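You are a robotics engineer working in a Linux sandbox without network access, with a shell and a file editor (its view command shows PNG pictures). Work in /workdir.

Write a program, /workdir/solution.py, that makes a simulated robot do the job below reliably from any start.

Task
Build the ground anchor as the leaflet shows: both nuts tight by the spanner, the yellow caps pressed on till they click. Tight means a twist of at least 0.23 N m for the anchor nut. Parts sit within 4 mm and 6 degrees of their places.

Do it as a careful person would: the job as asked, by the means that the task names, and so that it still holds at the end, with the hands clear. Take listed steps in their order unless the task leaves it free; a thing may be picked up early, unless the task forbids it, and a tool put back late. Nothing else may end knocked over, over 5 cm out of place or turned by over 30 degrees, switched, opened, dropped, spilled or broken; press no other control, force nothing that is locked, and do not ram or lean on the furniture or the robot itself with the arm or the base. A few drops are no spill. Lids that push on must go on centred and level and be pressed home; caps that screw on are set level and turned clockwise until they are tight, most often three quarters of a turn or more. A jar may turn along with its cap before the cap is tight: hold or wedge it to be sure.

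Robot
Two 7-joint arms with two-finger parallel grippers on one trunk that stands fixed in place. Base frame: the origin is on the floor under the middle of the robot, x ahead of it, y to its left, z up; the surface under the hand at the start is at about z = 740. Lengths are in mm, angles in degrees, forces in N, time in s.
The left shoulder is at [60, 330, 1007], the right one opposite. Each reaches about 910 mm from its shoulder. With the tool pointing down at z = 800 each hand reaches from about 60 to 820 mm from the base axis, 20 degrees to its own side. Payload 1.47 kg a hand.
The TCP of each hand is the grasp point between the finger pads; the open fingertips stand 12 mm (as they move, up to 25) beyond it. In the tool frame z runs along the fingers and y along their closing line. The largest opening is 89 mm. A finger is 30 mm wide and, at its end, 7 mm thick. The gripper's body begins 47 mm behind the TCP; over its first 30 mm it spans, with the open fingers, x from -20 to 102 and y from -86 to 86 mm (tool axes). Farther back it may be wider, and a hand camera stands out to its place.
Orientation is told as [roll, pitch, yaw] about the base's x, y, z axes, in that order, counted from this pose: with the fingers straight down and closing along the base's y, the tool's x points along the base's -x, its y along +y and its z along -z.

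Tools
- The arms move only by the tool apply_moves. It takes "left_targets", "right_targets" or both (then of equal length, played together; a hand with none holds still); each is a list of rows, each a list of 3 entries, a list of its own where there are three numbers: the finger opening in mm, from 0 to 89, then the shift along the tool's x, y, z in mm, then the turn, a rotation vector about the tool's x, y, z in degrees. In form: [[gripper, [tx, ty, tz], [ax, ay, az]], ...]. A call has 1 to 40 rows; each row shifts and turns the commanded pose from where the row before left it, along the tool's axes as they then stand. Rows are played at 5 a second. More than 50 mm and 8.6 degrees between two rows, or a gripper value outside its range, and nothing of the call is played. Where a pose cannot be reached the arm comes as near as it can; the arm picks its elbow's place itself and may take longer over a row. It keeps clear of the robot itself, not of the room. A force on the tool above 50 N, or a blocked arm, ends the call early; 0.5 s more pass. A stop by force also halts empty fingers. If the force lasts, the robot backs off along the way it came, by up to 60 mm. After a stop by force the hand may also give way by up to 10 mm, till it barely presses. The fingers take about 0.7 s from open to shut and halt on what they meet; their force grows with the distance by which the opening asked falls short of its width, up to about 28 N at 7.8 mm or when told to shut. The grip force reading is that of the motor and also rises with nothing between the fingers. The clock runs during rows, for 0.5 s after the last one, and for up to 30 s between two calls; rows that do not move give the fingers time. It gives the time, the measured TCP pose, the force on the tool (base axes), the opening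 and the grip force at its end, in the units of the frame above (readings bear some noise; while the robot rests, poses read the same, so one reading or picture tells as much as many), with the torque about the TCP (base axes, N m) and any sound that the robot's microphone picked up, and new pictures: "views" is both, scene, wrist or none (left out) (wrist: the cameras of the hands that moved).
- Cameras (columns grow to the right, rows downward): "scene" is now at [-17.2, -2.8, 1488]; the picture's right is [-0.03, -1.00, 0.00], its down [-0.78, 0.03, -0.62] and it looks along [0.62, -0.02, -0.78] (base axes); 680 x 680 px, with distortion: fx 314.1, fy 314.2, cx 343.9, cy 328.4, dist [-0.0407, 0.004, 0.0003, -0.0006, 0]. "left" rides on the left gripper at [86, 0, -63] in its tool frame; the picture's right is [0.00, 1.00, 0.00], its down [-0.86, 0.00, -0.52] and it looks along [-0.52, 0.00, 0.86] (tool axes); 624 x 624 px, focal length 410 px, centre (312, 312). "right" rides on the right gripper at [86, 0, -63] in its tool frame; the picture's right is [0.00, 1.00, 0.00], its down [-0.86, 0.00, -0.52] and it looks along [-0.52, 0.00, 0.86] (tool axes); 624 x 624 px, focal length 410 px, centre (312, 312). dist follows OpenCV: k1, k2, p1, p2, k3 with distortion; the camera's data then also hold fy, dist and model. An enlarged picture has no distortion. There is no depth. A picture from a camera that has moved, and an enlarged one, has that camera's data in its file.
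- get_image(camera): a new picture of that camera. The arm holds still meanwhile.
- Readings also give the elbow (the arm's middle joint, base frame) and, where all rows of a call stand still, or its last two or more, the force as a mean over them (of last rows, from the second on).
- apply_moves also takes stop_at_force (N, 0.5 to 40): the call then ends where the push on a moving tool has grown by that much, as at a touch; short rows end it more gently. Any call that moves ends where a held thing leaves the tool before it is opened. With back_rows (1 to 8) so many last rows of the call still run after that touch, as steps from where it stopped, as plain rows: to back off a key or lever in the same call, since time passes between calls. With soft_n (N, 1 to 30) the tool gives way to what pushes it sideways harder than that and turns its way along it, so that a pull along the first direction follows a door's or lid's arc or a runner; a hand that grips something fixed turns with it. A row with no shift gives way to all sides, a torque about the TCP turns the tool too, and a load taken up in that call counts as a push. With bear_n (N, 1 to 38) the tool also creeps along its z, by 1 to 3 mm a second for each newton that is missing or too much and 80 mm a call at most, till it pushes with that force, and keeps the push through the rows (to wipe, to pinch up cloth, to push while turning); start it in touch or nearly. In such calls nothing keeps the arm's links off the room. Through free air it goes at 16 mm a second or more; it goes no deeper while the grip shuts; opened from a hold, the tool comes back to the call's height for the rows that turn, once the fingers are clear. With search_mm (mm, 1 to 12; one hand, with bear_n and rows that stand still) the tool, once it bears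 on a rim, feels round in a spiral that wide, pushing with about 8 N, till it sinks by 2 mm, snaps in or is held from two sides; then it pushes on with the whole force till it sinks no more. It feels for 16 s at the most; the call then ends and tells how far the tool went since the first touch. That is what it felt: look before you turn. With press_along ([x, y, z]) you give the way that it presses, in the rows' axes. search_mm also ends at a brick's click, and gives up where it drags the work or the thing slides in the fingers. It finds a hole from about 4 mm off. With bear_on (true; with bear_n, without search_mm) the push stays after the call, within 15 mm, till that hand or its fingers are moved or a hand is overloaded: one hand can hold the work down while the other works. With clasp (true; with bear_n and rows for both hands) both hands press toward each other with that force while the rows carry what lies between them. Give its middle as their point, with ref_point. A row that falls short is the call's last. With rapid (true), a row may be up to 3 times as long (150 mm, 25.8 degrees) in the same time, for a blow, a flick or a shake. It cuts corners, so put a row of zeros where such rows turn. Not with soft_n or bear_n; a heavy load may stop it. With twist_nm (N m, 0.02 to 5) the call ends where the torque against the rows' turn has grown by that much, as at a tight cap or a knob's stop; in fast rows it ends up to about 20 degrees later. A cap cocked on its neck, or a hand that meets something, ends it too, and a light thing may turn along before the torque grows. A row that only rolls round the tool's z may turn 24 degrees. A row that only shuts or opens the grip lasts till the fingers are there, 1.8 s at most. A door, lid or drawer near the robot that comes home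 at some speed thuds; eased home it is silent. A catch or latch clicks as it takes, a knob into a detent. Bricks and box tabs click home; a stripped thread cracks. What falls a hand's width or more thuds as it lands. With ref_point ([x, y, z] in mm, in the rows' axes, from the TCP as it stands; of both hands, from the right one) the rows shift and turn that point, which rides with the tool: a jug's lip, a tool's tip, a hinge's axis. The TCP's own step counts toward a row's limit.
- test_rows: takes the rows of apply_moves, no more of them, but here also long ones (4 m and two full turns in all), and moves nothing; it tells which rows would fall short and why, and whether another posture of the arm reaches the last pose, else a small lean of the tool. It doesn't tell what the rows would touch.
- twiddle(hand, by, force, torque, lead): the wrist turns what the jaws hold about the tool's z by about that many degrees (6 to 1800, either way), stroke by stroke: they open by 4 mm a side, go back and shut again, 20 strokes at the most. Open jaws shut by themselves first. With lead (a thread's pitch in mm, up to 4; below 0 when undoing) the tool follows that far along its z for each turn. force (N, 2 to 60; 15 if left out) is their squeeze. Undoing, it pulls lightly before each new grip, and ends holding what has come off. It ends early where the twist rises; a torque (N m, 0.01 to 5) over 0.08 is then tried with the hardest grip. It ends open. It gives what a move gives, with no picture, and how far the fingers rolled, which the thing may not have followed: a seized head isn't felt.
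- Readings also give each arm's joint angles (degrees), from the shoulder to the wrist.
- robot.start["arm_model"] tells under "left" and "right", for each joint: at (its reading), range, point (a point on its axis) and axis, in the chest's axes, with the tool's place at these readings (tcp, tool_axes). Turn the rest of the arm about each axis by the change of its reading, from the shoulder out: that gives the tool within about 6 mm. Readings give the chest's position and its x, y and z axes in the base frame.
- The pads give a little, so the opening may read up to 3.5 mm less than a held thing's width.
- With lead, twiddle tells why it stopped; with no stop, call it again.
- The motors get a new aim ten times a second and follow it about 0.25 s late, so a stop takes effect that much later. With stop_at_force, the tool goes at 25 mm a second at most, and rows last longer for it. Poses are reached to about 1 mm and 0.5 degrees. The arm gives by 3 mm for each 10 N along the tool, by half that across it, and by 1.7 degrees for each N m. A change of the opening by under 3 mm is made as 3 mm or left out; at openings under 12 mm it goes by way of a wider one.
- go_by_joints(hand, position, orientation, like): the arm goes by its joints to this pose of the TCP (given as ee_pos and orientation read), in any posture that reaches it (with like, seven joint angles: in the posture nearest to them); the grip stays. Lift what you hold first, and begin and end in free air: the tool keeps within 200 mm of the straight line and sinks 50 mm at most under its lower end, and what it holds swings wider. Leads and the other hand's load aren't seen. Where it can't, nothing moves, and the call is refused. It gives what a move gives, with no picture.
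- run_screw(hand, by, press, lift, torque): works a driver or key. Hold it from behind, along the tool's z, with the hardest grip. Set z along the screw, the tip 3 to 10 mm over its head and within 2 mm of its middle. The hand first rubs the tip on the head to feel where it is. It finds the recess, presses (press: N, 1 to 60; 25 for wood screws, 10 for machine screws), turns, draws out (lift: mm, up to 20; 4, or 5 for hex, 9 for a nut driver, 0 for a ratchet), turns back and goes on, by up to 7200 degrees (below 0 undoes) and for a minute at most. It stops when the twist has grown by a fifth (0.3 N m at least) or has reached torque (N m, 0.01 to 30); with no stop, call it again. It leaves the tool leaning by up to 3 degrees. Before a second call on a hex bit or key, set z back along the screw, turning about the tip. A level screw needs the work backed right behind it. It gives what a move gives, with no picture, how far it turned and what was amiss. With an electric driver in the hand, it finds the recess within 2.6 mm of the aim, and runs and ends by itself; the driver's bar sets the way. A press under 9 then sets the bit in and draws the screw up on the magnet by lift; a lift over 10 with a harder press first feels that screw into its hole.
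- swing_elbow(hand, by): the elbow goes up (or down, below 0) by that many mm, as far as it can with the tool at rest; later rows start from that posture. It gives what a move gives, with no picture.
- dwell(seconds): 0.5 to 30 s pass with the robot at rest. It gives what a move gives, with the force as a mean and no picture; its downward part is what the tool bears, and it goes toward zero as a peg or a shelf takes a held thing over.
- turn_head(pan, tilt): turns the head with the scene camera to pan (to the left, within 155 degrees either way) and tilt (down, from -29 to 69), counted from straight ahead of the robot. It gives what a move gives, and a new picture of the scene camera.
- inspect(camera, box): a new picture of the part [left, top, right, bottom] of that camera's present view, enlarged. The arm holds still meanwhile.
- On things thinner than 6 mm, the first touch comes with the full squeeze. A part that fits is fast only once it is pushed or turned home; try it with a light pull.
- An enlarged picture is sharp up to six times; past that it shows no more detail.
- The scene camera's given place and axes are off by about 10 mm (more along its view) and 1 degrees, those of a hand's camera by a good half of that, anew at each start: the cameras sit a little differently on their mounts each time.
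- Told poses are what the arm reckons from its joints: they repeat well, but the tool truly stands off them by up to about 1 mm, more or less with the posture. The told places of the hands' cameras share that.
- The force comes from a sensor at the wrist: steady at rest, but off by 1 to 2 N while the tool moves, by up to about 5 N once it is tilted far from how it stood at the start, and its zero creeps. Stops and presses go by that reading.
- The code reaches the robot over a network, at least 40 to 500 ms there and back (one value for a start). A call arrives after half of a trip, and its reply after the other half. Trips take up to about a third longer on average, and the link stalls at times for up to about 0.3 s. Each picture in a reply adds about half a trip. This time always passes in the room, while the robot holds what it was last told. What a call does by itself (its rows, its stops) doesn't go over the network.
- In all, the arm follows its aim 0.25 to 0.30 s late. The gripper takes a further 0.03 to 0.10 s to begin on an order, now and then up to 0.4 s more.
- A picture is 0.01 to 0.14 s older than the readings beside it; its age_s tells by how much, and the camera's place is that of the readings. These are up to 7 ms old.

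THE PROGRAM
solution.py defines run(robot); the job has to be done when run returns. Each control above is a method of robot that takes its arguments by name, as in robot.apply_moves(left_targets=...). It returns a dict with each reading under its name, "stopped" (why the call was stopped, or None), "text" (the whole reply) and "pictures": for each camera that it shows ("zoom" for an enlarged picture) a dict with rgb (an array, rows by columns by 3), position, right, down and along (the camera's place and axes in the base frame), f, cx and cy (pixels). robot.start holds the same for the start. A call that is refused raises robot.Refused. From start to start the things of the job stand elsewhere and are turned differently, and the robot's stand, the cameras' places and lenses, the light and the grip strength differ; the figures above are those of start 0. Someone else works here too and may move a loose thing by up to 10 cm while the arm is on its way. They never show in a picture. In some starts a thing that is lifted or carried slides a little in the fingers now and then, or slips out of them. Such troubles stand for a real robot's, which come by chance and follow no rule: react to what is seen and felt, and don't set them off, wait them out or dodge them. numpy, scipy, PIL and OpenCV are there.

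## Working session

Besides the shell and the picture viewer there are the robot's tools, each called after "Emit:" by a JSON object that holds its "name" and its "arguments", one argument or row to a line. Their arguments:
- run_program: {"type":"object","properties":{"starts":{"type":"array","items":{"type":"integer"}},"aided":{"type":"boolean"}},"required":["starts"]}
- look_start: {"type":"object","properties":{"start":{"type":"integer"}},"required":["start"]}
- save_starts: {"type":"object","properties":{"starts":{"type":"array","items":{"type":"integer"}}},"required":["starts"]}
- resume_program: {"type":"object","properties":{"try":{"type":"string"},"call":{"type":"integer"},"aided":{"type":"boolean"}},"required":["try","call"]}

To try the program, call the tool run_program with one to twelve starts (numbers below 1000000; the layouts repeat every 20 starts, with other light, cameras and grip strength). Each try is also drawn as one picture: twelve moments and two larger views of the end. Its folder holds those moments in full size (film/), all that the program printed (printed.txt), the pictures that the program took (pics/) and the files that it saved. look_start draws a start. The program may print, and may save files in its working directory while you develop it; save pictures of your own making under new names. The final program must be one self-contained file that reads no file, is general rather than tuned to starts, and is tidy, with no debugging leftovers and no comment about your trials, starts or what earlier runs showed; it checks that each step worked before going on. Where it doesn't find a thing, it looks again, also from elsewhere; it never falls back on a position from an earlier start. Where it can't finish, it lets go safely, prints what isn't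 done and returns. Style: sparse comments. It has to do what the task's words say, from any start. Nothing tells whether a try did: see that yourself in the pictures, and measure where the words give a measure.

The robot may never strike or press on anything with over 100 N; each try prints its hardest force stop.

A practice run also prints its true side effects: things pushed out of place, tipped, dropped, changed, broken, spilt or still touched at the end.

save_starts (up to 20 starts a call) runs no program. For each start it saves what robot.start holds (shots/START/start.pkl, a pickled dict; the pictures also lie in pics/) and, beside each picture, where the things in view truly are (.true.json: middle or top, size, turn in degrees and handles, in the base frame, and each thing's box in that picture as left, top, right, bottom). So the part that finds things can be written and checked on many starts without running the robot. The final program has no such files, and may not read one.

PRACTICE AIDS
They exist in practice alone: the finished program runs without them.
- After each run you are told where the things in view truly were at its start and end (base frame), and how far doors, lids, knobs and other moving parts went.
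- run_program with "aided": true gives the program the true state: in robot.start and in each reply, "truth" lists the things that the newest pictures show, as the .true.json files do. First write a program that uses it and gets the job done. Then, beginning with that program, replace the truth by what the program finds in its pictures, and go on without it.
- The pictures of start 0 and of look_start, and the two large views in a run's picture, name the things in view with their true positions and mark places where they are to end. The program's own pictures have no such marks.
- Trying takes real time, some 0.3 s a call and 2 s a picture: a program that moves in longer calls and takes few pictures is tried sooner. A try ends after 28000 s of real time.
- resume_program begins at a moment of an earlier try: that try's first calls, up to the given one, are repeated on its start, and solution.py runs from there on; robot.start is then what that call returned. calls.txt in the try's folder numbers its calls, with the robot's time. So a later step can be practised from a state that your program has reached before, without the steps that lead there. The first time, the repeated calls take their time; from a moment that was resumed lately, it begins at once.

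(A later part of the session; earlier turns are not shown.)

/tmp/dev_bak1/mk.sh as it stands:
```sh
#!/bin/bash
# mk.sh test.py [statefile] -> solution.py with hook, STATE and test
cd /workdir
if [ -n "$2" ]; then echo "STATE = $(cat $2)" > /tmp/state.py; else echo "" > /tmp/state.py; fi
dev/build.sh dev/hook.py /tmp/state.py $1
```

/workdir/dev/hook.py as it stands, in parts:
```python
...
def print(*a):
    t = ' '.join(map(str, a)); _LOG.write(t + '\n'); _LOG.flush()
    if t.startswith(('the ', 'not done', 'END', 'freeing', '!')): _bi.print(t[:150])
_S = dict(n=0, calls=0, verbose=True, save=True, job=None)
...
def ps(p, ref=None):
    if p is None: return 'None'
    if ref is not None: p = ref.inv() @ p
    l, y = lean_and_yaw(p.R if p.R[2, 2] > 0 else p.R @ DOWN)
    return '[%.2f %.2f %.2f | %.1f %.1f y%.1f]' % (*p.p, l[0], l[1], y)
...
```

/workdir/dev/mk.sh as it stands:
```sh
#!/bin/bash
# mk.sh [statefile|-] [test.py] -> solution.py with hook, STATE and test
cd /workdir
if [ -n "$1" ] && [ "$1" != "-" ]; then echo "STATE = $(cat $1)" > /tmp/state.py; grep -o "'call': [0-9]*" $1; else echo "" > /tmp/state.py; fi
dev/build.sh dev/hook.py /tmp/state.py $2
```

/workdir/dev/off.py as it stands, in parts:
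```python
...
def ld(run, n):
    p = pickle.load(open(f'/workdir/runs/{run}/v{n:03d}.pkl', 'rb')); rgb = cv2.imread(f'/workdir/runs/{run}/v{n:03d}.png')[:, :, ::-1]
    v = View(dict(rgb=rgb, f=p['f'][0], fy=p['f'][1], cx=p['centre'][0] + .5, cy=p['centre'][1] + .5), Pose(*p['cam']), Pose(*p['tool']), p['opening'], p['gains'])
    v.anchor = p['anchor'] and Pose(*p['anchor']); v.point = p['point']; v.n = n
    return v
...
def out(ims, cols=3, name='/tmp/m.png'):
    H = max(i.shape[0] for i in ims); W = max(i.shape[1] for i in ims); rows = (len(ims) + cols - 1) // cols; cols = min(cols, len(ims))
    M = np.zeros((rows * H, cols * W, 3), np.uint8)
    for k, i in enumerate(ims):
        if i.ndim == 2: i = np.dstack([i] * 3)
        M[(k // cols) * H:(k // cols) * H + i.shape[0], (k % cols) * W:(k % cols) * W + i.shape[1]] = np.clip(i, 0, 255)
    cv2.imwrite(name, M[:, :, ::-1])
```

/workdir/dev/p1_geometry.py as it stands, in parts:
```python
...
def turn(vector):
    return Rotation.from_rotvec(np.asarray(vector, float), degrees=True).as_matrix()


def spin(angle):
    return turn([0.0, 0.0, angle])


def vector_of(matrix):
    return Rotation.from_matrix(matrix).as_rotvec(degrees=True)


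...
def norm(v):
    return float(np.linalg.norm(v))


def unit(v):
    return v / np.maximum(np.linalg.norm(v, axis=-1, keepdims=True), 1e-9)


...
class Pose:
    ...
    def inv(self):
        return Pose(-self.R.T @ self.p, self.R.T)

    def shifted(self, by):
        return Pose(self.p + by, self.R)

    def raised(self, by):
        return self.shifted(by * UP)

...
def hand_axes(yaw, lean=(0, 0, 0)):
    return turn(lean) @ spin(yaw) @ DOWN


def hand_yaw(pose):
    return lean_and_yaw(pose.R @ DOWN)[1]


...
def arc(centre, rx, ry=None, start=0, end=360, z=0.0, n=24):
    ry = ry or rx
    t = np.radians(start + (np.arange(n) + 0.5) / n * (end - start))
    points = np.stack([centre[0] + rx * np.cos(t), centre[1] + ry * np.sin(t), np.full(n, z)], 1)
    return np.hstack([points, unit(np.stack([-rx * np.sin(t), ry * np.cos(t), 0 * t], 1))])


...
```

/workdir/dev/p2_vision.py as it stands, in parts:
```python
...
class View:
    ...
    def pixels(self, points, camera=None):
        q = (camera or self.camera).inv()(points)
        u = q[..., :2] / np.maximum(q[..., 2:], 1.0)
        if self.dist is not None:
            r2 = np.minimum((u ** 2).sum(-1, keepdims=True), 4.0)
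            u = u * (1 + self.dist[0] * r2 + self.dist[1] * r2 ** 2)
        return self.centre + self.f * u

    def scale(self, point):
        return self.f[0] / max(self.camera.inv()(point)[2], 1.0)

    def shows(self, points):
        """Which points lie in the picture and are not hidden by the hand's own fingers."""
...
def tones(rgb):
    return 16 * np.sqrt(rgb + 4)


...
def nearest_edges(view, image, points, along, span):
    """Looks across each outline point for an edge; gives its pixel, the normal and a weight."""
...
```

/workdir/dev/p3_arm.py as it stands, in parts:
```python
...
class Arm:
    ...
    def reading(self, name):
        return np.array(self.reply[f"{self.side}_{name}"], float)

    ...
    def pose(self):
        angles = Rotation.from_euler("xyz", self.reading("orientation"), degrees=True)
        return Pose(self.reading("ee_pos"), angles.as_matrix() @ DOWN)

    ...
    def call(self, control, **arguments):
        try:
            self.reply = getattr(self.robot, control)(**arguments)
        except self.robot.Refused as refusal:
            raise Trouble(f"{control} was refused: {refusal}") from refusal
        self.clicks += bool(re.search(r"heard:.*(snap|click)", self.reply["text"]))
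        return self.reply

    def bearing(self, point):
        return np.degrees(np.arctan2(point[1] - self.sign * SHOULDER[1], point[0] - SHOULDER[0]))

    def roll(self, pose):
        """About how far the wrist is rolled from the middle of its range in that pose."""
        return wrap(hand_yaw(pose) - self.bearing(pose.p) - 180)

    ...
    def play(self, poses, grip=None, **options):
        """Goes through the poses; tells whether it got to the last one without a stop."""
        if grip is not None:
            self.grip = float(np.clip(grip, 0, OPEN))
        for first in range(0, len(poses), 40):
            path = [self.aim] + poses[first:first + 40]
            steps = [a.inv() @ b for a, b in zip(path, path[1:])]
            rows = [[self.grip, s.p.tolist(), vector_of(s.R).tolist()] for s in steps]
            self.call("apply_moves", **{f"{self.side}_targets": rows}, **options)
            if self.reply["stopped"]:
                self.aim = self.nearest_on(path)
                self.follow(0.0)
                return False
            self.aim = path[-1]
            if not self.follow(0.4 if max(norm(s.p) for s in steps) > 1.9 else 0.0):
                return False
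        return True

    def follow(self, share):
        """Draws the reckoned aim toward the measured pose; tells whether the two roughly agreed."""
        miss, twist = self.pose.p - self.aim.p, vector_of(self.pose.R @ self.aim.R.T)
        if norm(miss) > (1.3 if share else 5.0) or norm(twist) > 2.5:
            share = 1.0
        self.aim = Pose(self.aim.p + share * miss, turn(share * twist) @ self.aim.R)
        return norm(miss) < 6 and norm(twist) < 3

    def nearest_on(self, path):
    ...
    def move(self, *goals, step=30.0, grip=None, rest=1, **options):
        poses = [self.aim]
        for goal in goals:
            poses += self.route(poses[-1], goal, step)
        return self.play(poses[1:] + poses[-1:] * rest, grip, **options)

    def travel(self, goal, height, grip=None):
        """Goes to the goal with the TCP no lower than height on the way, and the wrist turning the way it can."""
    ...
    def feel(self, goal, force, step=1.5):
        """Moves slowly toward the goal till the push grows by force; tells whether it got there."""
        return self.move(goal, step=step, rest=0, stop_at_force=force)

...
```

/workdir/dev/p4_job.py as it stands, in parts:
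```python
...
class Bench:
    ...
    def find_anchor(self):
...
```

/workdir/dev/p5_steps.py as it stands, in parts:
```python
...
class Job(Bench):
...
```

```bash
cd /workdir && cat > dev/t1.py <<'E'


def run(robot):
    j = Job(robot); j.find_anchor(); _S['verbose'] = False
    print('!', ps(j.rough))
    for arm in (j.left, j.right):
        def show(t): print('!', arm.side[0], t, arm.pose.p.round(), round(hand_yaw(arm.pose)), 'E', arm.reading('elbow').round(), arm.reading('joint angles').round(), arm.reply['time_s'])
        show('start')
        P = Pose([400, arm.sign * 330, 1020], hand_axes(arm.sign * 120))
        arm.travel(P, 950); show('pre')
        like = [-arm.sign * arm.bearing(P.p), -10, 0, 115, 0, 75, arm.sign * arm.roll(P)]
        arm.call('go_by_joints', hand=arm.side, position=P.p.tolist(), orientation=[0, 0, arm.sign * 120], like=[float(x) for x in like]); arm.aim = arm.pose
        show('joints')
    arm = j.right; c = j.rough.p - [21, 0, 0]
    for k in range(2):
      for p, yaw in (((90, -235, 820), -90), ((55, 22, 870), 180), ((20, -165, 820), 180), ((55, 22, 870), -90), ((-70, -260, 820), 150), ((55, -22, 870), 180), ((-30, -280, 1020), -120), ((55, -22, 870), -90)):
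        arm.travel(Pose([c[0] + p[0], c[1] + p[1], p[2]], hand_axes(yaw)), 900); show('go')
    arm.travel(Pose([400, -330, 1020], hand_axes(-120)), 950); show('park')
E
dev/mk.sh - dev/t1.py
```

```text
(no output)
```

Emit:
{"name": "run_program", "arguments": {
  "starts": [20]
}}

```text
start 20: the program ran to its end; ended at 74 s after 21 calls; force stops 0; side effects: none; picture: runs/020_start20/film.png
truly, at the start (base frame, mm): anchor ring middle [471.0, 238.0, 763.0], turned 157.0 degrees; ring clamp middle [335.0, 220.0, 758.0], turned -158.0 degrees; thick washer middle [480.0, -95.0, 760.0], turned -90.0 degrees; thick washer middle [480.0, -165.0, 760.0], turned -90.0 degrees; anchor nut middle [410.0, -95.0, 761.0], turned -90.0 degrees; nut cap middle [327.0, -89.0, 759.0], turned -117.0 degrees; anchor nut middle [410.0, -165.0, 761.0], turned -90.0 degrees; nut cap middle [348.0, -148.0, 759.0], turned -13.0 degrees; anchor slab middle [412.0, 70.0, 789.0], turned -90.0 degrees; fitting spanner middle [280.0, 39.0, 764.0], turned -90.0 degrees; ground anchor board middle [390.0, 70.0, 752.0], turned -90.0 degrees; anchor leaflet middle [677.0, 176.0, 873.0], turned -85.0 degrees
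truly, at the end (base frame, mm): anchor ring middle [471.0, 238.0, 763.0], turned 157.0 degrees; ring clamp middle [335.0, 220.0, 758.0], turned -158.0 degrees; thick washer middle [480.0, -95.0, 760.0], turned -90.0 degrees; thick washer middle [480.0, -165.0, 760.0], turned -90.0 degrees; anchor nut middle [410.0, -95.0, 761.0], turned -90.0 degrees; nut cap middle [327.0, -89.0, 759.0], turned -117.0 degrees; anchor nut middle [410.0, -165.0, 761.0], turned -90.0 degrees; nut cap middle [348.0, -148.0, 759.0], turned -13.0 degrees; anchor slab middle [412.0, 70.0, 789.0], turned -90.0 degrees; anchor leaflet middle [677.0, 176.0, 873.0], turned -85.0 degrees; ground anchor board middle [390.0, 70.0, 752.0], turned -90.0 degrees; fitting spanner middle [280.0, 39.0, 764.0], turned -90.0 degrees
! [392.00 44.00 792.70 | 0.0 0.0 y0.0]
! l start [ 351.  173. 1107.] 0 E [  24.  437. 1282.] [  61.  -31.  -23.  120.  -12.   89. -139.] 0.0
! l pre [ 401.  330. 1020.] 120 E [ -22.  387. 1287.] [ 24. -29. -20. 134. -10.  74. -51.] 4.5
! l joints [ 400.  330. 1020.] 120 E [ -25.  367. 1290.] [ 16. -28. -13. 134.  -6.  74. -54.] 5.6
! r start [ 417. -202. 1072.] 0 E [  77. -457. 1276.] [  80.  -32.  -46.  118.  -22.   85. -139.] 0.0
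! r pre [ 400. -330. 1020.] -120 E [ -15. -434. 1276.] [ 41. -34. -33. 133. -18.  76. -43.] 10.1
! r joints [ 400. -330. 1020.] -120 E [ -25. -366. 1290.] [ 16. -28. -13. 134.  -6.  73. -54.] 11.4
! r go [ 460. -192.  819.] -90 E [ 135. -300. 1294.] [ 27.   6.  -8. 138.   1.  37. -72.] 14.4
! r go [427.  67. 870.] 180 E [ 163. -226. 1266.] [ 44.  19.   3. 109.  -2.  52.  48.] 18.5
! r go [ 391. -121.  820.] 180 E [ 105. -302. 1300.] [ 34.   0.  -2. 144.   0.  36.  32.] 21.5
! r go [425.  66. 869.] -90 E [ 163. -227. 1267.] [ 44.  19.   4. 109.  -2.  52. -42.] 25.6
! r go [ 301. -216.  820.] 150 E [  -9. -363. 1295.] [ 26. -25.  -0. 168.   0.  37.  55.] 30.6
! r go [426.  22. 870.] 180 E [ 154. -252. 1279.] [ 36.  14.   8. 116.  -3.  50.  46.] 34.1
! r go [ 340. -236. 1020.] -120 E [ -50. -408. 1272.] [ 32. -37. -10. 140.  -6.  77. -35.] 37.5
! r go [426.  22. 870.] -90 E [ 147. -247. 1279.] [ 44.  14.   0. 117.  -0.  50. -46.] 40.8
! r go [ 461. -191.  820.] -90 E [ 134. -299. 1294.] [ 29.   6. -10. 138.   2.  37. -72.] 44.0
! r go [426.  66. 870.] -180 E [ 155. -219. 1266.] [ 51.  19.  -4. 109.   2.  52.  46.] 48.1
! r go [ 391. -121.  820.] -180 E [ 105. -301. 1300.] [ 41.   0.  -9. 144.   0.  36.  32.] 51.1
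! r go [426.  66. 870.] -90 E [ 158. -221. 1266.] [ 49.  19.  -2. 108.   1.  52. -43.] 55.2
! r go [ 300. -216.  820.] 150 E [  -6. -373. 1294.] [ 30. -25.  -5. 168.  -4.  37.  58.] 60.0
! r go [427.  22. 870.] 180 E [ 149. -249. 1279.] [ 41.  14.   3. 116.  -1.  50.  45.] 63.5
! r go [ 341. -236. 1020.] -120 E [ -43. -423. 1271.] [ 37. -37. -14. 140.  -9.  77. -32.] 66.7
! r go [426.  22. 870.] -90 E [ 143. -242. 1279.] [ 49.  14.  -5. 116.   2.  50. -47.] 70.0
! r park [ 400. -331. 1020.] -120 E [ -22. -401. 1284.] [ 30. -30. -24. 134. -12.  74. -49.] 74.0
```

```bash
cd /workdir && for f in runs/01[4-8]*/log.txt runs/01[4-7]*/printed.txt; do [ -f $f ] && grep -n -B2 -E "left the tool" $f | grep -E "#|SLID" | cut -c1-75,130-290 | sed "s|^|$(basename $(dirname $f)) |"; done; echo; grep -h SLID runs/018*/log.txt | awk '$2>1.5' | wc -l;  grep SLID runs/018*/log.txt | awk '$3>1.5' | cut -c1-120
```

```text
018_start20 212:  #218 t803.2 l apply p[413.2 57.9 1038.6] o[-0.1 20.1 90.2] F[-0.3 0.4opped in row 18 (left hand): the held thing left the tool
018_start27 193-  #194 t628.8 l apply p[281.7 -13.4 784.2] o[-0.4 0.1 89.8] F[-0.9 0.2 e hardest at 92 N
018_start27 194-  #195 t629.8 l apply p[281.5 -13.5 798.1] o[-0.5 0.1 89.8] F[-0.4 -0.5he hardest at 92 N
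018_start27 195:  #196 t630.4 l apply p[281.8 -13.6 798.9] o[-0.4 0.1 89.9] F[-0.2 -0.3 hardest at 92 N stopped in row 1 (left hand): the held thing left the tool
018_start31 33-  #46 t107.3 l apply p[433.9 263.2 780.7] o[-0.2 -0.1 -160.6] F[0.4 0.7 
018_start31 34-  #47 t108.6 l apply p[434.5 263.0 795.0] o[-0.2 -0.1 -160.5] F[0.1 0.1 
018_start31 35:  #48 t111.4 l apply p[478.0 205.0 881.1] o[0.3 -0.2 152.1] F[0.1 0.2 -0t hand): the held thing left the tool
018_start31 294-  #304 t622.9 r apply p[500.0 105.2 962.2] o[-0.1 0.0 150.2] F[0.3 -0.3
018_start31 295:  #305 t625.8 r apply p[509.6 -96.0 861.4] o[0.1 0.1 179.8] F[0.3 -0.4  row 10 (right hand): the held thing left the tool

11
runs/018_start20/log.txt:  SLID 2.11 [10.22 -59.05 -21.41 | 0.2 -0.7 y-51.5]
runs/018_start20/log.txt:  SLID 2.23 [-72.23 2.12 -17.27 | -0.1 0.4 y-179.7]
runs/018_start25/log.txt:  SLID 2.07 [0.92 -62.99 -22.29 | -0.0 -1.5 y-88.5]
runs/018_start26/log.txt:  SLID 1.65 [-9.42 -59.44 -23.26 | 0.5 -0.8 y-128.5]
runs/018_start27/log.txt:  SLID 4.37 [1.13 -62.68 -26.22 | 4.1 -1.4 y-89.0]
runs/018_start29/log.txt:  SLID 2.74 [-14.34 -54.75 -23.88 | -0.7 -1.6 y-147.6]
runs/018_start31/log.txt:  SLID 3.45 [1.94 62.25 -25.45 | -3.7 -1.7 y83.0]
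runs/018_start31/log.txt:  SLID 5.03 [0.35 -0.21 -17.82 | 0.8 -0.0 y120.2]
runs/018_start32/log.txt:  SLID 2.27 [5.53 -61.80 -20.93 | -0.1 -0.1 y-70.7]
runs/018_start32/log.txt:  SLID 1.91 [-0.33 -0.20 -20.44 | 0.2 0.8 y-180.0]
runs/018_start33/log.txt:  SLID 2.32 [-7.46 -60.24 -21.51 | -0.2 0.1 y-119.0]
```

```bash
cd /workdir && sed -n 1,200p runs/018_start27/log.txt | grep -n -m1 -B14 -A6 "92 N" | cut -c1-330; echo; grep -h -E "felt|spiral|sank|sunk|search" runs/018*/log.txt | sed -E 's/E\[[^]]*\] J\[[^]]*\]//' | cut -c1-300 | head -30
```

```text
10-  #27 t47.2 l apply p[472.9 207.0 786.8] o[8.2 1.0 4.1] F[-0.1 0.5 -0.3] T[-0.06 -0.02 0.0] w27.6/0.0
11-  #28 t49.1 l apply p[472.9 206.6 787.0] o[8.2 1.0 4.1] F[0.2 0.2 -0.1] T[-0.04 0.03 0.01] w14.7/28.3
12-  #29 t50.1 l apply p[471.9 207.0 800.3] o[8.3 1.0 4.1] F[0.1 0.3 -2.5] T[0.02 0.02 -0.01] w14.7/28.0
13-  #30 t54.2 l apply p[361.6 20.8 864.8] o[0.1 0.2 90.1] F[0.4 0.3 -3.1] T[-0.02 0.14 0.0] w14.7/27.7
14-    v13 ring [424.43 21.68 842.79 | 1.6 -0.1 y1.0] sup 0.91 col True tool [0.88 -62.88 -21.86 | -0.3 -1.8 y-89.1]
15-  SLID 1.21 [0.88 -62.88 -21.86 | -0.3 -1.8 y-89.1]
16-  #32 t55.7 l apply p[361.6 21.7 857.7] o[0.1 1.7 89.1] F[-0.1 0.0 -2.3] T[0.01 0.05 -0.01] w14.7/27.7
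17-    v14 ring [424.25 21.02 831.39 | -0.2 4.1 y0.0] sup 0.86 col True tool [1.13 -62.68 -26.22 | 4.1 -1.4 y-89.0]
18-  SLID 4.37 [1.13 -62.68 -26.22 | 4.1 -1.4 y-89.0]
19-  #34 t57.2 l apply p[360.2 21.4 857.9] o[-4.1 1.4 89.0] F[-0.2 -0.1 -2.1] T[0.02 0.05 0.01] w14.7/27.9
20-    v15 ring [424.62 20.85 836.18 | 0.1 0.0 y0.1] sup 0.90 col True tool [1.16 -62.71 -26.24 | 4.1 -1.5 y-88.9]
21-  GOAL [360.18 21.21 819.16 | -1.6 -4.1 y88.9]
22-  #36 t66.1 l apply p[358.0 19.7 829.3] o[-4.1 1.4 89.0] F[0.0 -0.1 -2.2] T[0.02 0.08 0.0] w14.7/27.7
23-  #37 t68.7 l apply p[357.6 19.9 823.7] o[-4.1 1.4 89.0] F[-0.2 0.0 -2.4] T[0.0 0.05 0.0] w14.7/28.0 stopped in row 10 (left hand): touch
24:  #38 t80.3 l apply p[362.4 20.5 819.3] o[-4.0 1.0 88.9] F[-0.1 0.3 -1.7] T[-0.05 0.06 0.0] w14.7/27.6 the left tool went since the first touch: [4.8, 1.4, -3.2] stops so far: 1, the hardest at 92 N stopped in row 3 (left hand): the force on the tool passed its limit at 92 N (the readings are from after the stop)
25-  #39 t82.7 l apply p[362.3 21.2 818.7] o[-4.0 0.9 88.9] F[-0.1 -0.1 -0.2] T[0.02 -0.02 0.0] w23.1/0.1 stops so far: 1, the hardest at 92 N
26-  #40 t84.1 l apply p[363.0 20.2 848.6] o[-4.1 0.9 88.9] F[-0.1 0.0 -0.1] T[0.01 -0.01 0.0] w23.1/0.0 stops so far: 1, the hardest at 92 N
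27-  #41 t86.2 l apply p[391.4 -20.9 945.7] o[-0.2 -0.2 90.2] F[-0.3 0.0 -0.1] T[0.0 -0.04 -0.01] w60.0/0.1 stops so far: 1, the hardest at 92 N
28-    v16 ring [425.48 21.01 796.98 | 0.8 -0.3 y0.1] sup 0.68 col True
29-  SEE ring [0.86 0.55 -0.51 | 0.8 -0.3 y0.1]
30-STEP 1.0 the clamp put on call 42 t 86.2 real 79 cpu 3

  #36 t78.5 l apply p[371.5 99.2 820.2] o[-2.2 1.2 50.5] F[0.4 0.1 -1.8] T[-0.02 0.06 0.0] w15.4/27.8 the left tool went since the first touch: [-1.1, 0.4, -5.0] stopped in row 3 (left hand): it sank and bears again, or is held from two sides
  #459 t1178.1 r apply p[444.7 94.5 849.1] o[-0.2 -0.5 -90.0] F[-0.1 -1.1 1.0] T[0.06 0.0 0.0] w25.2/24.2 the right tool went since the first touch: [-0.2, 1.2, 0.0] hardest press of base, trunk or arm so far: 59 N stops so far: 3 stopped in row 3 (right hand): it sank and bears again, or is held fr
  #311 t840.2 r apply p[445.5 -0.9 849.2] o[-0.1 0.0 -90.2] F[-0.6 0.4 1.2] T[0.02 -0.01 0.02] w25.9/25.1 the right tool went since the first touch: [-0.3, 0.6, -6.0] stopped in row 3 (right hand): it sank and bears again, or is held from two sides
  #276 t757.5 r apply p[445.6 43.8 849.3] o[-0.3 0.7 -89.8] F[0.3 0.0 -0.2] T[0.02 0.2 0.02] w26.1/26.4 the right tool went since the first touch: [0.1, 1.3, -6.0] stops so far: 1, the hardest at 92 N stopped in row 3 (right hand): it sank and bears again, or is held from two sides
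  #306 t807.2 r apply p[445.2 -0.4 849.1] o[0.2 0.1 -89.9] F[0.4 -0.2 -0.3] T[0.03 0.11 0.01] w26.1/25.2 the right tool went since the first touch: [0.1, 1.3, -6.1] stops so far: 1, the hardest at 92 N stopped in row 3 (right hand): it sank and bears again, or is held from two sides
```

```bash
cd /workdir && grep -n "" runs/018_start27/calls.txt | sed -n 35,39p | cut -c1-400; cat > dev/t1.py <<'E'


def run(robot):
    j = Job(robot); arm = j.left; _S['verbose'] = False
    arm.travel(Pose([420, 200, 950], hand_axes(90)), 950)
    def test(shift, rot, n=40, **o):
        a = arm.pose
        arm.call('apply_moves', left_targets=[[89, shift, rot]] * n, **o)
        arm.call('apply_moves', left_targets=[[89, [0, 0, 0], [0, 0, 0]]] * 3)
        d = a.inv() @ arm.pose
        print('!', shift, rot, o, 'asked', np.array(shift) * n, np.array(rot) * n, 'got', d.p, vector_of(d.R))
    test([0.04, 0.06, 0.7], [0, 0, 0])
    test([-0.04, -0.06, -0.7], [0, 0, 0])
    test([0.04, 0.06, 0.7], [0, 0, 0], stop_at_force=2)
    test([-0.04, -0.06, -0.7], [0, 0, 0], stop_at_force=2)
    test([0.24, 0.16, 0.74], [0, 0, 0])
    test([-0.24, -0.16, -0.74], [0, 0, 0])
    test([0, 0, 0], [0.04, 0.06, 0.14])
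    test([0, 0, 0], [-0.04, -0.06, -0.14])
    test([0, 0, 0.7], [0, 0, 0], stop_at_force=2)
    test([0, 0, -0.7], [0, 0, 0], stop_at_force=2)
E
dev/mk.sh - dev/t1.py
```

```text
35:35 57.3 s inspect
36:36 66.1 s apply_moves
37:37 68.7 s apply_moves
38:38 80.3 s apply_moves
39:39 82.7 s apply_moves
```

Emit:
{"name": "run_program", "arguments": {
  "starts": [20]
}}

```text
start 20: the program ran to its end; ended at 103 s after 21 calls; force stops 0; side effects: none; picture: runs/021_start20/film.png
truly, at the start (base frame, mm): anchor ring middle [471.0, 238.0, 763.0], turned 157.0 degrees; ring clamp middle [335.0, 220.0, 758.0], turned -158.0 degrees; thick washer middle [480.0, -95.0, 760.0], turned -90.0 degrees; thick washer middle [480.0, -165.0, 760.0], turned -90.0 degrees; anchor nut middle [410.0, -95.0, 761.0], turned -90.0 degrees; nut cap middle [327.0, -89.0, 759.0], turned -117.0 degrees; anchor nut middle [410.0, -165.0, 761.0], turned -90.0 degrees; nut cap middle [348.0, -148.0, 759.0], turned -13.0 degrees; anchor slab middle [412.0, 70.0, 789.0], turned -90.0 degrees; fitting spanner middle [280.0, 39.0, 764.0], turned -90.0 degrees; ground anchor board middle [390.0, 70.0, 752.0], turned -90.0 degrees; anchor leaflet middle [677.0, 176.0, 873.0], turned -85.0 degrees
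truly, at the end (base frame, mm): anchor ring middle [471.0, 238.0, 763.0], turned 157.0 degrees; ring clamp middle [335.0, 220.0, 758.0], turned -158.0 degrees; thick washer middle [480.0, -95.0, 760.0], turned -90.0 degrees; thick washer middle [480.0, -165.0, 760.0], turned -90.0 degrees; anchor nut middle [410.0, -95.0, 761.0], turned -90.0 degrees; nut cap middle [327.0, -89.0, 759.0], turned -117.0 degrees; anchor nut middle [410.0, -165.0, 761.0], turned -90.0 degrees; nut cap middle [348.0, -148.0, 759.0], turned -13.0 degrees; anchor slab middle [412.0, 70.0, 789.0], turned -90.0 degrees; ground anchor board middle [390.0, 70.0, 752.0], turned -90.0 degrees; anchor leaflet middle [677.0, 176.0, 873.0], turned -85.0 degrees; fitting spanner middle [280.0, 39.0, 764.0], turned -90.0 degrees
! [0.04, 0.06, 0.7] [0, 0, 0] {} asked [ 1.6  2.4 28. ] [0 0 0] got [ 0.75  4.05 26.91] [0. 0. 0.]
! [-0.04, -0.06, -0.7] [0, 0, 0] {} asked [ -1.6  -2.4 -28. ] [0 0 0] got [ -0.85  -3.85 -27.21] [0. 0. 0.]
! [0.04, 0.06, 0.7] [0, 0, 0] {'stop_at_force': 2} asked [ 1.6  2.4 28. ] [0 0 0] got [ 0.45  4.25 27.61] [0. 0. 0.]
! [-0.04, -0.06, -0.7] [0, 0, 0] {'stop_at_force': 2} asked [ -1.6  -2.4 -28. ] [0 0 0] got [  0.05  -3.75 -27.91] [0. 0. 0.]
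! [0.24, 0.16, 0.74] [0, 0, 0] {} asked [ 9.6  6.4 29.6] [0 0 0] got [ 7.75  8.15 28.13] [0. 0. 0.]
! [-0.24, -0.16, -0.74] [0, 0, 0] {} asked [ -9.6  -6.4 -29.6] [0 0 0] got [ -7.45  -7.95 -27.63] [0. 0. 0.]
! [0, 0, 0] [0.04, 0.06, 0.14] {} asked [0 0 0] [1.6 2.4 5.6] got [ 0.  -0.6 -0.5] [1.78 2.38 5.56]
! [0, 0, 0] [-0.04, -0.06, -0.14] {} asked [0 0 0] [-1.6 -2.4 -5.6] got [-0.6   0.06 -0.03] [-1.69 -2.59 -5.56]
! [0, 0, 0.7] [0, 0, 0] {'stop_at_force': 2} asked [ 0.  0. 28.] [0 0 0] got [ 0.65  0.4  28.2 ] [0. 0. 0.]
! [0, 0, -0.7] [0, 0, 0] {'stop_at_force': 2} asked [  0.   0. -28.] [0 0 0] got [ -0.55  -0.2  -27.8 ] [0. 0. 0.]
```

```bash
cd /workdir && python3 - <<'E'
import re
p='/workdir/dev/p3_arm.py'; s=open(p).read()
old=s[s.index("        for first in range(0, len(poses), 40):"):s.index("    def follow(self, share):")]
new='''        for first in range(0, len(poses), 40):
            path, rows = [self.aim], []
            for pose in poses[first:first + 40]:
                step = path[-1].inv() @ pose
                shift, twist = step.p.round(1), vector_of(step.R).round(1)  # the robot rounds rows
                rows.append([self.grip, shift.tolist(), twist.tolist()])
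                path.append(path[-1] @ Pose(shift, turn(twist)))
            self.call("apply_moves", **{f"{self.side}_targets": rows}, **options)
            stopped = self.reply["stopped"]
            self.aim = self.nearest_on(path) if stopped else path[-1]
            if not self.follow(0.0) or stopped:
                return False
        return True

'''
s=s.replace(old,new); open(p,'w').write(s)
E
cat > dev/t1.py <<'E'


def run(robot):
    j = Job(robot); _S['verbose'] = False
    rng = np.random.default_rng(0)
    for arm, pts in ((j.right, [(445, 92), (445, 48), (545, -102)]), (j.left, [(380, 70)])):
        other = j.left if arm is j.right else j.right
        other.travel(Pose([350, other.sign * 380, 1020], hand_axes(other.sign * 120)), 950)
        for x, y in pts:
          for yaw in (180, arm.sign * 90):
            G = Pose([x, y, 870], hand_axes(yaw)); out = []
            arm.travel(G.shifted([rng.uniform(-40, 40), rng.uniform(-40, 40), 30]), 950)
            def e(): out.append((arm.pose.p - arm.aim.p).round(1).tolist())
            e(); arm.move(G.raised(21), G.raised(15)); e()
            arm.feel(G.raised(8), 2, step=0.7); e()
            arm.feel(G.raised(4), 2, step=0.7); e()
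            arm.feel(G, 2, step=0.7); e()
            arm.play([arm.aim] * 5); e()
            arm.move(G.shifted([0.5, 0, 0]), rest=3); e()
            arm.move(G.shifted([0.5, 0.5, 0]), rest=3); e()
            arm.move(G.shifted([-0.5, -0.5, 0]), rest=3); e()
            print('!', str(out).replace(', ', ' '))
E
sed -i 's/_bi.print(t\[:150\])/_bi.print(t[:200])/' dev/hook.py; dev/mk.sh - dev/t1.py
```

```text
(no output)
```

Emit:
{"name": "run_program", "arguments": {
  "starts": [21]
}}

```text
start 21: the program ran to its end; ended at 153 s after 74 calls; force stops 0; side effects: none; picture: runs/022_start21/film.png
truly, at the start (base frame, mm): anchor ring middle [507.0, 201.0, 761.0], turned 170.0 degrees; ring clamp middle [376.0, 186.0, 758.0], turned 55.0 degrees; thick washer middle [530.0, -145.0, 760.0], turned -90.0 degrees; thick washer middle [530.0, -215.0, 760.0], turned -90.0 degrees; anchor nut middle [460.0, -145.0, 761.0], turned -90.0 degrees; nut cap middle [415.0, -142.0, 759.0], turned 130.0 degrees; anchor nut middle [460.0, -215.0, 761.0], turned -90.0 degrees; nut cap middle [389.0, -194.0, 759.0], turned -78.0 degrees; anchor slab middle [462.0, 20.0, 789.0], turned -90.0 degrees; ground anchor board middle [440.0, 20.0, 752.0], turned -90.0 degrees; fitting spanner middle [330.0, -11.0, 764.0], turned -90.0 degrees; anchor leaflet middle [746.0, 18.0, 873.0], turned -83.0 degrees
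truly, at the end (base frame, mm): anchor ring middle [507.0, 201.0, 761.0], turned 170.0 degrees; ring clamp middle [376.0, 186.0, 758.0], turned 55.0 degrees; thick washer middle [530.0, -145.0, 760.0], turned -90.0 degrees; thick washer middle [530.0, -215.0, 760.0], turned -90.0 degrees; anchor nut middle [460.0, -145.0, 761.0], turned -90.0 degrees; nut cap middle [415.0, -142.0, 759.0], turned 130.0 degrees; anchor nut middle [460.0, -215.0, 761.0], turned -90.0 degrees; nut cap middle [389.0, -194.0, 759.0], turned -78.0 degrees; anchor slab middle [462.0, 20.0, 789.0], turned -90.0 degrees; fitting spanner middle [330.0, -11.0, 764.0], turned -90.0 degrees; ground anchor board middle [440.0, 20.0, 752.0], turned -90.0 degrees; anchor leaflet middle [746.0, 18.0, 873.0], turned -83.0 degrees
! [[-0.5 0.3 0.2] [-0.7 0.3 -0.1] [-0.3 -0.3 -0.1] [-0.1 -0.2 0.3] [-0.2 -0.2 0.0] [-0.1 -0.2 0.1] [-0.7 -0.2 0.1] [-0.7 -0.7 0.1] [-0.6 0.2 0.1]]
! [[-0.3 0.0 0.3] [-0.3 0.2 0.5] [-0.3 -0.3 -0.4] [-0.0 -0.3 0.4] [0.1 -0.2 0.1] [0.1 -0.2 0.3] [-0.4 -0.2 0.3] [-0.4 -0.7 0.3] [-0.3 0.2 0.1]]
! [[0.0 -0.3 0.0] [-0.1 -0.2 0.3] [-0.3 -0.4 -0.3] [0.1 -0.1 0.1] [0.4 -0.0 0.1] [0.5 -0.0 0.3] [0.0 0.1 0.3] [-0.1 -0.4 0.3] [-0.4 0.3 0.4]]
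! [[-0.8 -0.7 -0.8] [-0.1 -0.2 -0.2] [0.1 -0.2 0.4] [-0.2 -0.1 0.2] [-0.2 -0.5 -0.1] [-0.1 -0.5 0.1] [-0.6 -0.5 0.1] [-0.6 -1.0 0.1] [-0.6 -0.0 0.3]]
! [[-0.6 -0.2 0.4] [-0.1 -0.1 0.4] [-0.6 -0.4 0.1] [-0.4 -0.5 -0.1] [-0.1 -0.5 0.1] [-0.1 -0.4 0.3] [-0.6 -0.4 0.3] [-0.6 -0.9 0.3] [-0.6 -0.3 0.2]]
! [[0.0 -0.2 -0.2] [-0.2 -0.4 -0.1] [0.0 -0.2 0.3] [-0.3 -0.4 -0.1] [-0.2 -0.4 0.1] [-0.2 -0.4 0.2] [-0.7 -0.4 0.2] [-0.9 0.1 0.0] [-0.6 -0.2 0.0]]
! [[-0.2 0.1 0.1] [-0.2 -0.4 -0.0] [-0.1 -0.3 0.1] [-0.4 0.1 -0.3] [-0.2 -0.1 -0.2] [-0.2 -0.1 -0.1] [-0.7 -0.1 -0.1] [-0.6 -0.6 -0.1] [0.4 0.4 -0.1]]
! [[-0.1 0.2 -0.4] [-0.0 -0.1 0.2] [0.2 -0.0 -0.5] [-0.0 -0.0 0.2] [-0.2 -0.0 0.2] [-0.2 -0.0 0.3] [-0.7 -0.0 0.4] [-0.7 -0.5 0.3] [-0.5 -0.6 0.5]]
```

```bash
cd /workdir && python3 - <<'E'
p='/workdir/dev/p3_arm.py'; s=open(p).read()
s=s.replace('''            stopped = self.reply["stopped"]
            self.aim = self.nearest_on(path) if stopped else path[-1]
            if not self.follow(0.0) or stopped:
                return False
''','''            stopped = self.reply["stopped"]
            brisk = not stopped and max(norm(row[1]) for row in rows) > 1.9
            self.aim = self.nearest_on(path) if stopped else path[-1]
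            if not self.follow(0.35 if brisk else 0.0) or stopped:
                return False
''')
open(p,'w').write(s)
E
for s in 25 26 27 32; do echo == $s; grep -E "v[0-9]+ cap|SEE cap|SIGHT nut" runs/018_start$s/log.txt | tail -17| cut -c1-130; done | head -48
```

```text
== 25
  SIGHT nut [0.11 0.02 0.35 | 0.0 0.0 y0.0]
  SIGHT nut [-0.02 -0.19 -0.20 | 0.0 0.0 y0.0]
  SIGHT nut [0.31 0.06 -0.05 | 0.0 0.0 y0.0]
    v83 cap [391.14 -212.56 772.34 | -0.3 0.2 y-0.0] sup 0.83 col True
    v84 cap [391.46 -213.46 767.30 | 0.1 0.2 y0.0] sup 0.92 col True tool [-0.71 1.71 -45.30 | -0.1 0.2 y165.0]
  SIGHT nut [0.47 0.17 -1.34 | 0.0 0.0 y-0.0]
    v86 cap [494.95 24.68 859.14 | 0.2 -0.1 y75.1] sup 0.96 col True tool [0.43 -0.03 -15.85 | -0.2 -0.2 y165.0]
    v87 cap [494.71 43.90 846.62 | 0.1 0.1 y75.2] sup 0.95 col True tool [0.46 -0.03 -15.88 | -0.3 -0.2 y165.0]
    v88 cap [496.13 43.00 831.24 | 0.0 0.5 y0.3] sup 0.97 col True tool [-11.80 1.05 -68.19 | -0.0 -0.6 y-179.8]
  SEE cap [1.69 -0.76 -0.02 | 0.0 0.5 y-0.0]
    v89 cap [374.26 -169.39 772.23 | -0.1 0.4 y-0.0] sup 0.88 col True
    v90 cap [374.26 -169.17 767.23 | 0.0 0.2 y0.0] sup 0.95 col True tool [-0.86 -0.19 -45.97 | 0.3 0.5 y149.8]
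  SIGHT nut [-0.12 -0.24 -0.03 | 0.0 0.0 y-0.0]
    v92 cap [495.48 -19.80 857.75 | 0.2 -0.0 y60.7] sup 0.97 col True tool [0.12 -0.04 -16.05 | -0.1 0.1 y150.3]
    v93 cap [494.79 -0.77 846.59 | 0.1 0.0 y60.7] sup 0.92 col True tool [0.19 -0.04 -16.11 | -0.1 0.0 y150.3]
    v94 cap [496.29 -0.91 831.71 | 0.0 0.4 y0.3] sup 0.98 col True tool [-11.79 -0.30 -67.62 | 0.1 -0.6 y-179.7]
  SEE cap [1.74 -0.43 0.49 | 0.0 0.4 y-0.0]
== 26
  SIGHT nut [-0.22 -0.13 -0.18 | 0.0 0.0 y0.0]
  SIGHT nut [0.12 0.22 -0.03 | 0.0 0.0 y0.0]
  SIGHT nut [-0.38 -0.06 0.09 | 0.0 0.0 y0.0]
    v89 cap [329.40 -191.79 773.51 | -0.3 0.3 y-0.0] sup 0.84 col True
    v90 cap [329.19 -191.87 768.45 | -0.1 -0.1 y-0.0] sup 0.95 col True tool [-0.06 -0.68 -45.35 | -0.1 0.5 y149.8]
  SIGHT nut [0.32 0.23 0.40 | 0.0 0.0 y0.0]
    v92 cap [445.00 24.25 858.24 | 0.0 0.2 y60.2] sup 0.95 col True tool [0.29 -0.13 -15.36 | 0.1 -0.1 y150.3]
    v93 cap [445.11 42.86 847.26 | -0.1 0.2 y60.3] sup 0.97 col True tool [0.37 -0.12 -15.44 | 0.1 -0.2 y150.3]
    v94 cap [446.46 42.03 833.23 | -0.2 0.2 y-0.2] sup 0.97 col True tool [-6.16 -2.10 -64.87 | 0.3 -0.1 y179.9]
  SEE cap [1.43 -0.51 0.43 | -0.2 0.2 y-0.0]
    v95 cap [340.89 -144.58 773.95 | -0.0 0.4 y-0.0] sup 0.88 col True
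    v96 cap [341.29 -144.19 768.61 | 0.0 -0.1 y-0.0] sup 0.93 col True tool [-1.04 -0.56 -46.48 | 0.2 0.6 y150.0]
  SIGHT nut [0.10 0.02 0.04 | 0.0 0.0 y0.0]
    v98 cap [444.97 -19.20 859.78 | -0.1 -0.3 y59.8] sup 0.95 col True tool [-0.27 -0.12 -15.72 | 0.0 0.2 y150.0]
    v99 cap [444.78 -1.83 847.93 | -0.1 -0.4 y59.8] sup 0.95 col True tool [-0.23 -0.11 -15.77 | 0.0 0.1 y150.0]
    v100 cap [446.65 -2.00 833.34 | -0.2 0.0 y-0.2] sup 0.95 col True tool [-6.00 -1.81 -65.56 | 0.0 -0.0 y179.8]
  SEE cap [1.64 -0.56 0.49 | -0.2 0.0 y-0.0]
== 27
  SIGHT nut [-0.26 -0.25 0.13 | 0.0 0.0 y-0.0]
  SIGHT nut [0.26 0.03 0.01 | 0.0 0.0 y-0.0]
  SIGHT nut [0.02 0.21 0.23 | 0.0 0.0 y-0.0]
    v83 cap [341.34 -212.65 771.80 | -0.2 0.2 y-0.0] sup 0.83 col True
    v84 cap [341.46 -213.59 767.96 | 0.1 -0.1 y-0.0] sup 0.97 col True tool [-0.24 0.12 -44.74 | -0.2 0.4 y150.1]
  SIGHT nut [0.16 0.10 0.30 | 0.0 0.0 y0.0]
    v86 cap [445.00 24.32 858.19 | -0.1 0.3 y59.7] sup 0.96 col True tool [0.00 -0.12 -15.91 | -0.0 -0.2 y150.0]
    v87 cap [445.24 42.86 846.77 | 0.1 -0.3 y60.2] sup 0.96 col True tool [0.03 -0.12 -15.93 | 0.1 -0.2 y150.0]
    v88 cap [446.52 42.72 832.90 | -0.1 0.1 y-0.0] sup 0.97 col True tool [-15.06 -4.15 -61.41 | 0.1 -0.1 y-179.6]
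  SEE cap [1.55 0.01 0.64 | -0.1 0.1 y-0.0]
    v89 cap [352.18 -161.68 773.48 | -0.2 0.3 y-0.0] sup 0.80 col True
```

```bash
cd /workdir && cat > /tmp/a.py <<'E'
exec(open('/workdir/dev/off.py').read())
ims=[]
for run,n,p in (('018_start25',88,[496.13,43,831.24]),('018_start26',100,[446.65,-2,833.34]),('018_start27',84,[341.46,-213.59,767.96]),('018_start27',87,[445.24,42.86,846.77])):
    v=ld(run,n); u=v.pixels(np.array(p)); h=int(19*v.scale(np.array(p)))
    im=np.clip(255*(v.image/255)**.8,0,255).astype(np.uint8)
    c=cv2.getRectSubPix(im,(2*h,2*h),(float(u[0]),float(u[1]+0.2*h))); ims.append(cv2.resize(c,(450,450),interpolation=cv2.INTER_CUBIC))
out(ims,2)
E
python3 /tmp/a.py
```

```text
(no output)
```

View /tmp/m.png

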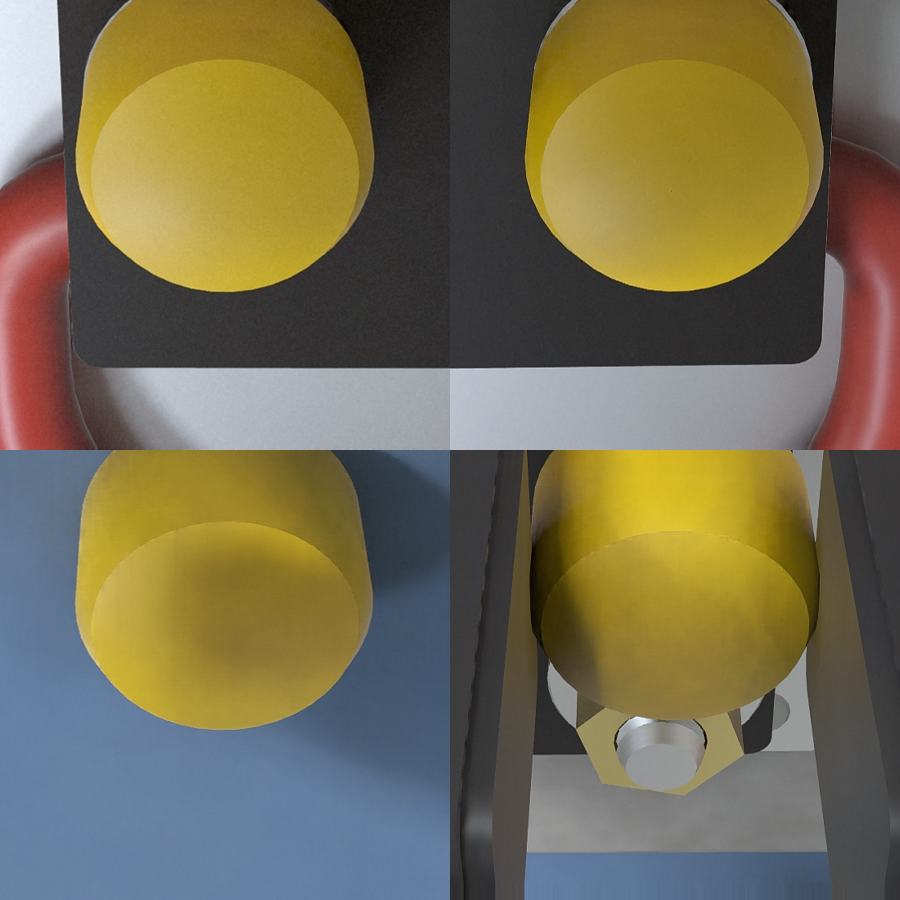

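```bash
cd /workdir && grep -B7 -A1 "snap" runs/018_start26/log.txt | sed -E 's/E\[[^]]*\] J\[[^]]*\]//' | cut -c1-150 | head -12; cat > /tmp/a.py <<'E'
exec(open('/workdir/dev/off.py').read())
import re
def model(rt,ro,h,c):
    return np.vstack([arc((0,0),rt,n=64), arc((0,0),ro,z=-h,start=-65,end=65,n=24), arc((0,0),ro,z=-c,start=95,end=120,n=6), arc((0,0),ro,z=-c,start=240,end=265,n=6)])
for run in ('018_start25','018_start26','018_start27','018_start32'):
    L=open(f'/workdir/runs/{run}/log.txt').read()
    for m in re.finditer(r'v(\d+) cap \[(\S+) (\S+) (\S+) .*tool \[(\S+) (\S+) (\S+)',L):
        n=int(m[1]); v=ld(run,n); p=np.array([float(m[k]) for k in (2,3,4)]); tz=float(m[7])
        kind='hand' if tz>-25 else 'board' if p[2]<780 else 'nut'
        if kind=='hand': continue
        d=v.camera.p-p; R=spin(np.degrees(np.arctan2(d[1],d[0])))
        img=cv2.GaussianBlur(tones(v.image),(0,0),1.0)
        # fix r_out = 13, free: position, rt, h, c
        x=np.r_[p-unit(d)*3,11.55,15.,2.]
        for span in (1.5,1.0,0.6,0.4):
            E=model(x[3],13,x[4],x[5]); P=Pose(x[:3],R); pts=P(E[:,:3]); sh=v.shows(pts); sc=v.scale(p)
            u,nm,w=nearest_edges(v,img,pts[sh],(E[:,3:]@R.T)[sh],span*sc)
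            f=lambda x:np.r_[w*((v.pixels(Pose(x[:3],R)(model(x[3],13,x[4],x[5])[:,:3])[sh])-u)*nm).sum(1)/sc/0.05,(x[5]-2)/.5]
            x=least_squares(f,x,loss='soft_l1').x
        loc=v.anchor.inv()(x[:3])
        print(run[-2:],n,kind,loc,'rt,h,c',x[3:],'bottom %.2f'%(loc[2]-x[4]),'res %.3f'%(np.median(abs(f(x)))*.05), sh[64:88].sum())
E
python3 /tmp/a.py
```

```text
    v91 nut [445.03 42.54 823.70 | -0.0 -0.0 y46.9] sup 0.85 col True tool [-17.93 0.07 -49.95 | 0.3 -0.1 y137.0]
  SIGHT nut [0.32 0.23 0.40 | 0.0 0.0 y0.0]
    v92 cap [445.00 24.25 858.24 | 0.0 0.2 y60.2] sup 0.95 col True tool [0.29 -0.13 -15.36 | 0.1 -0.1 y150.3]
    v93 cap [445.11 42.86 847.26 | -0.1 0.2 y60.3] sup 0.97 col True tool [0.37 -0.12 -15.44 | 0.1 -0.2 y150.3]
  GOAL [445.18 42.85 848.24 | 0.2 0.1 y-90.2]
  #282 t788.2 r apply p[445.3 43.6 850.4] o[-0.3 0.3 -90.1] F[-0.5 1.4 -0.6] T[0.03 0.02 0.02] w25.2/24.4 stopped in row 20 (right hand): touch
  #288 t799.8 r apply p[445.5 42.6 857.9] o[0.0 -0.1 -90.2] F[0.3 -0.1 0.0] T[0.03 0.05 0.02] w0.0/21.8 stopped in row 10 (right hand): touch
  #293 t806.6 r apply p[445.2 43.1 856.4] o[0.1 0.0 -90.2] F[-2.8 -3.1 11.1] T[-0.12 0.13 0.02] w0.0/22.2 heard: snap
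    v94 cap [446.46 42.03 833.23 | -0.2 0.2 y-0.2] sup 0.97 col True tool [-6.16 -2.10 -64.87 | 0.3 -0.1 y179.9]
--
    v98 cap [444.97 -19.20 859.78 | -0.1 -0.3 y59.8] sup 0.95 col True tool [-0.27 -0.12 -15.72 | 0.0 0.2 y150.0]
  SLID 0.85 [-0.27 -0.12 -15.72 | 0.0 0.2 y150.0]
25 84 board [ -71.5  -234.97  -28.03] rt,h,c [11.53 14.94  2.94] bottom -42.96 res 0.010 24
25 88 nut [34.32 21.25 37.07] rt,h,c [11.53 15.28  2.94] bottom 21.80 res 0.025 24
25 90 board [ -88.68 -191.06  -26.57] rt,h,c [11.51 14.89  2.99] bottom -41.46 res 0.015 24
25 94 nut [ 34.28 -22.39  37.42] rt,h,c [11.54 15.52  2.93] bottom 21.91 res 0.019 24
26 90 board [ -82.17 -213.3   -26.54] rt,h,c [11.49 14.91  3.05] bottom -41.45 res 0.011 24
26 94 nut [34.42 21.48 38.13] rt,h,c [11.46 15.06  3.18] bottom 23.08 res 0.014 24
26 96 board [ -70.55 -165.83  -26.86] rt,h,c [11.5  14.91  3.05] bottom -41.77 res 0.010 24
26 100 nut [ 34.28 -22.63  37.58] rt,h,c [11.5  16.81  3.03] bottom 20.77 res 0.018 24
27 84 board [ -70.58 -235.12  -26.53] rt,h,c [11.48 14.9   3.06] bottom -41.43 res 0.011 24
27 88 nut [34.26 22.05 37.91] rt,h,c [11.49 16.49  3.03] bottom 21.43 res 0.013 24
27 90 board [ -59.87 -183.23  -26.79] rt,h,c [11.48 14.9   3.07] bottom -41.68 res 0.010 24
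27 94 nut [ 33.63 -22.31  36.71] rt,h,c [11.61 15.79  2.63] bottom 20.92 res 0.017 24
32 141 board [ -70.27 -235.05  -26.64] rt,h,c [11.48 14.83  3.06] bottom -41.47 res 0.011 24
32 145 nut [33.77 21.8  36.37] rt,h,c [11.63 17.28  2.54] bottom 19.09 res 0.022 24
32 147 board [ -70.44 -165.67  -26.16] rt,h,c [11.49 14.81  3.04] bottom -40.98 res 0.011 24
32 151 nut [ 34.91 -22.05  38.45] rt,h,c [11.47 16.76  3.1 ] bottom 21.69 res 0.014 24
```

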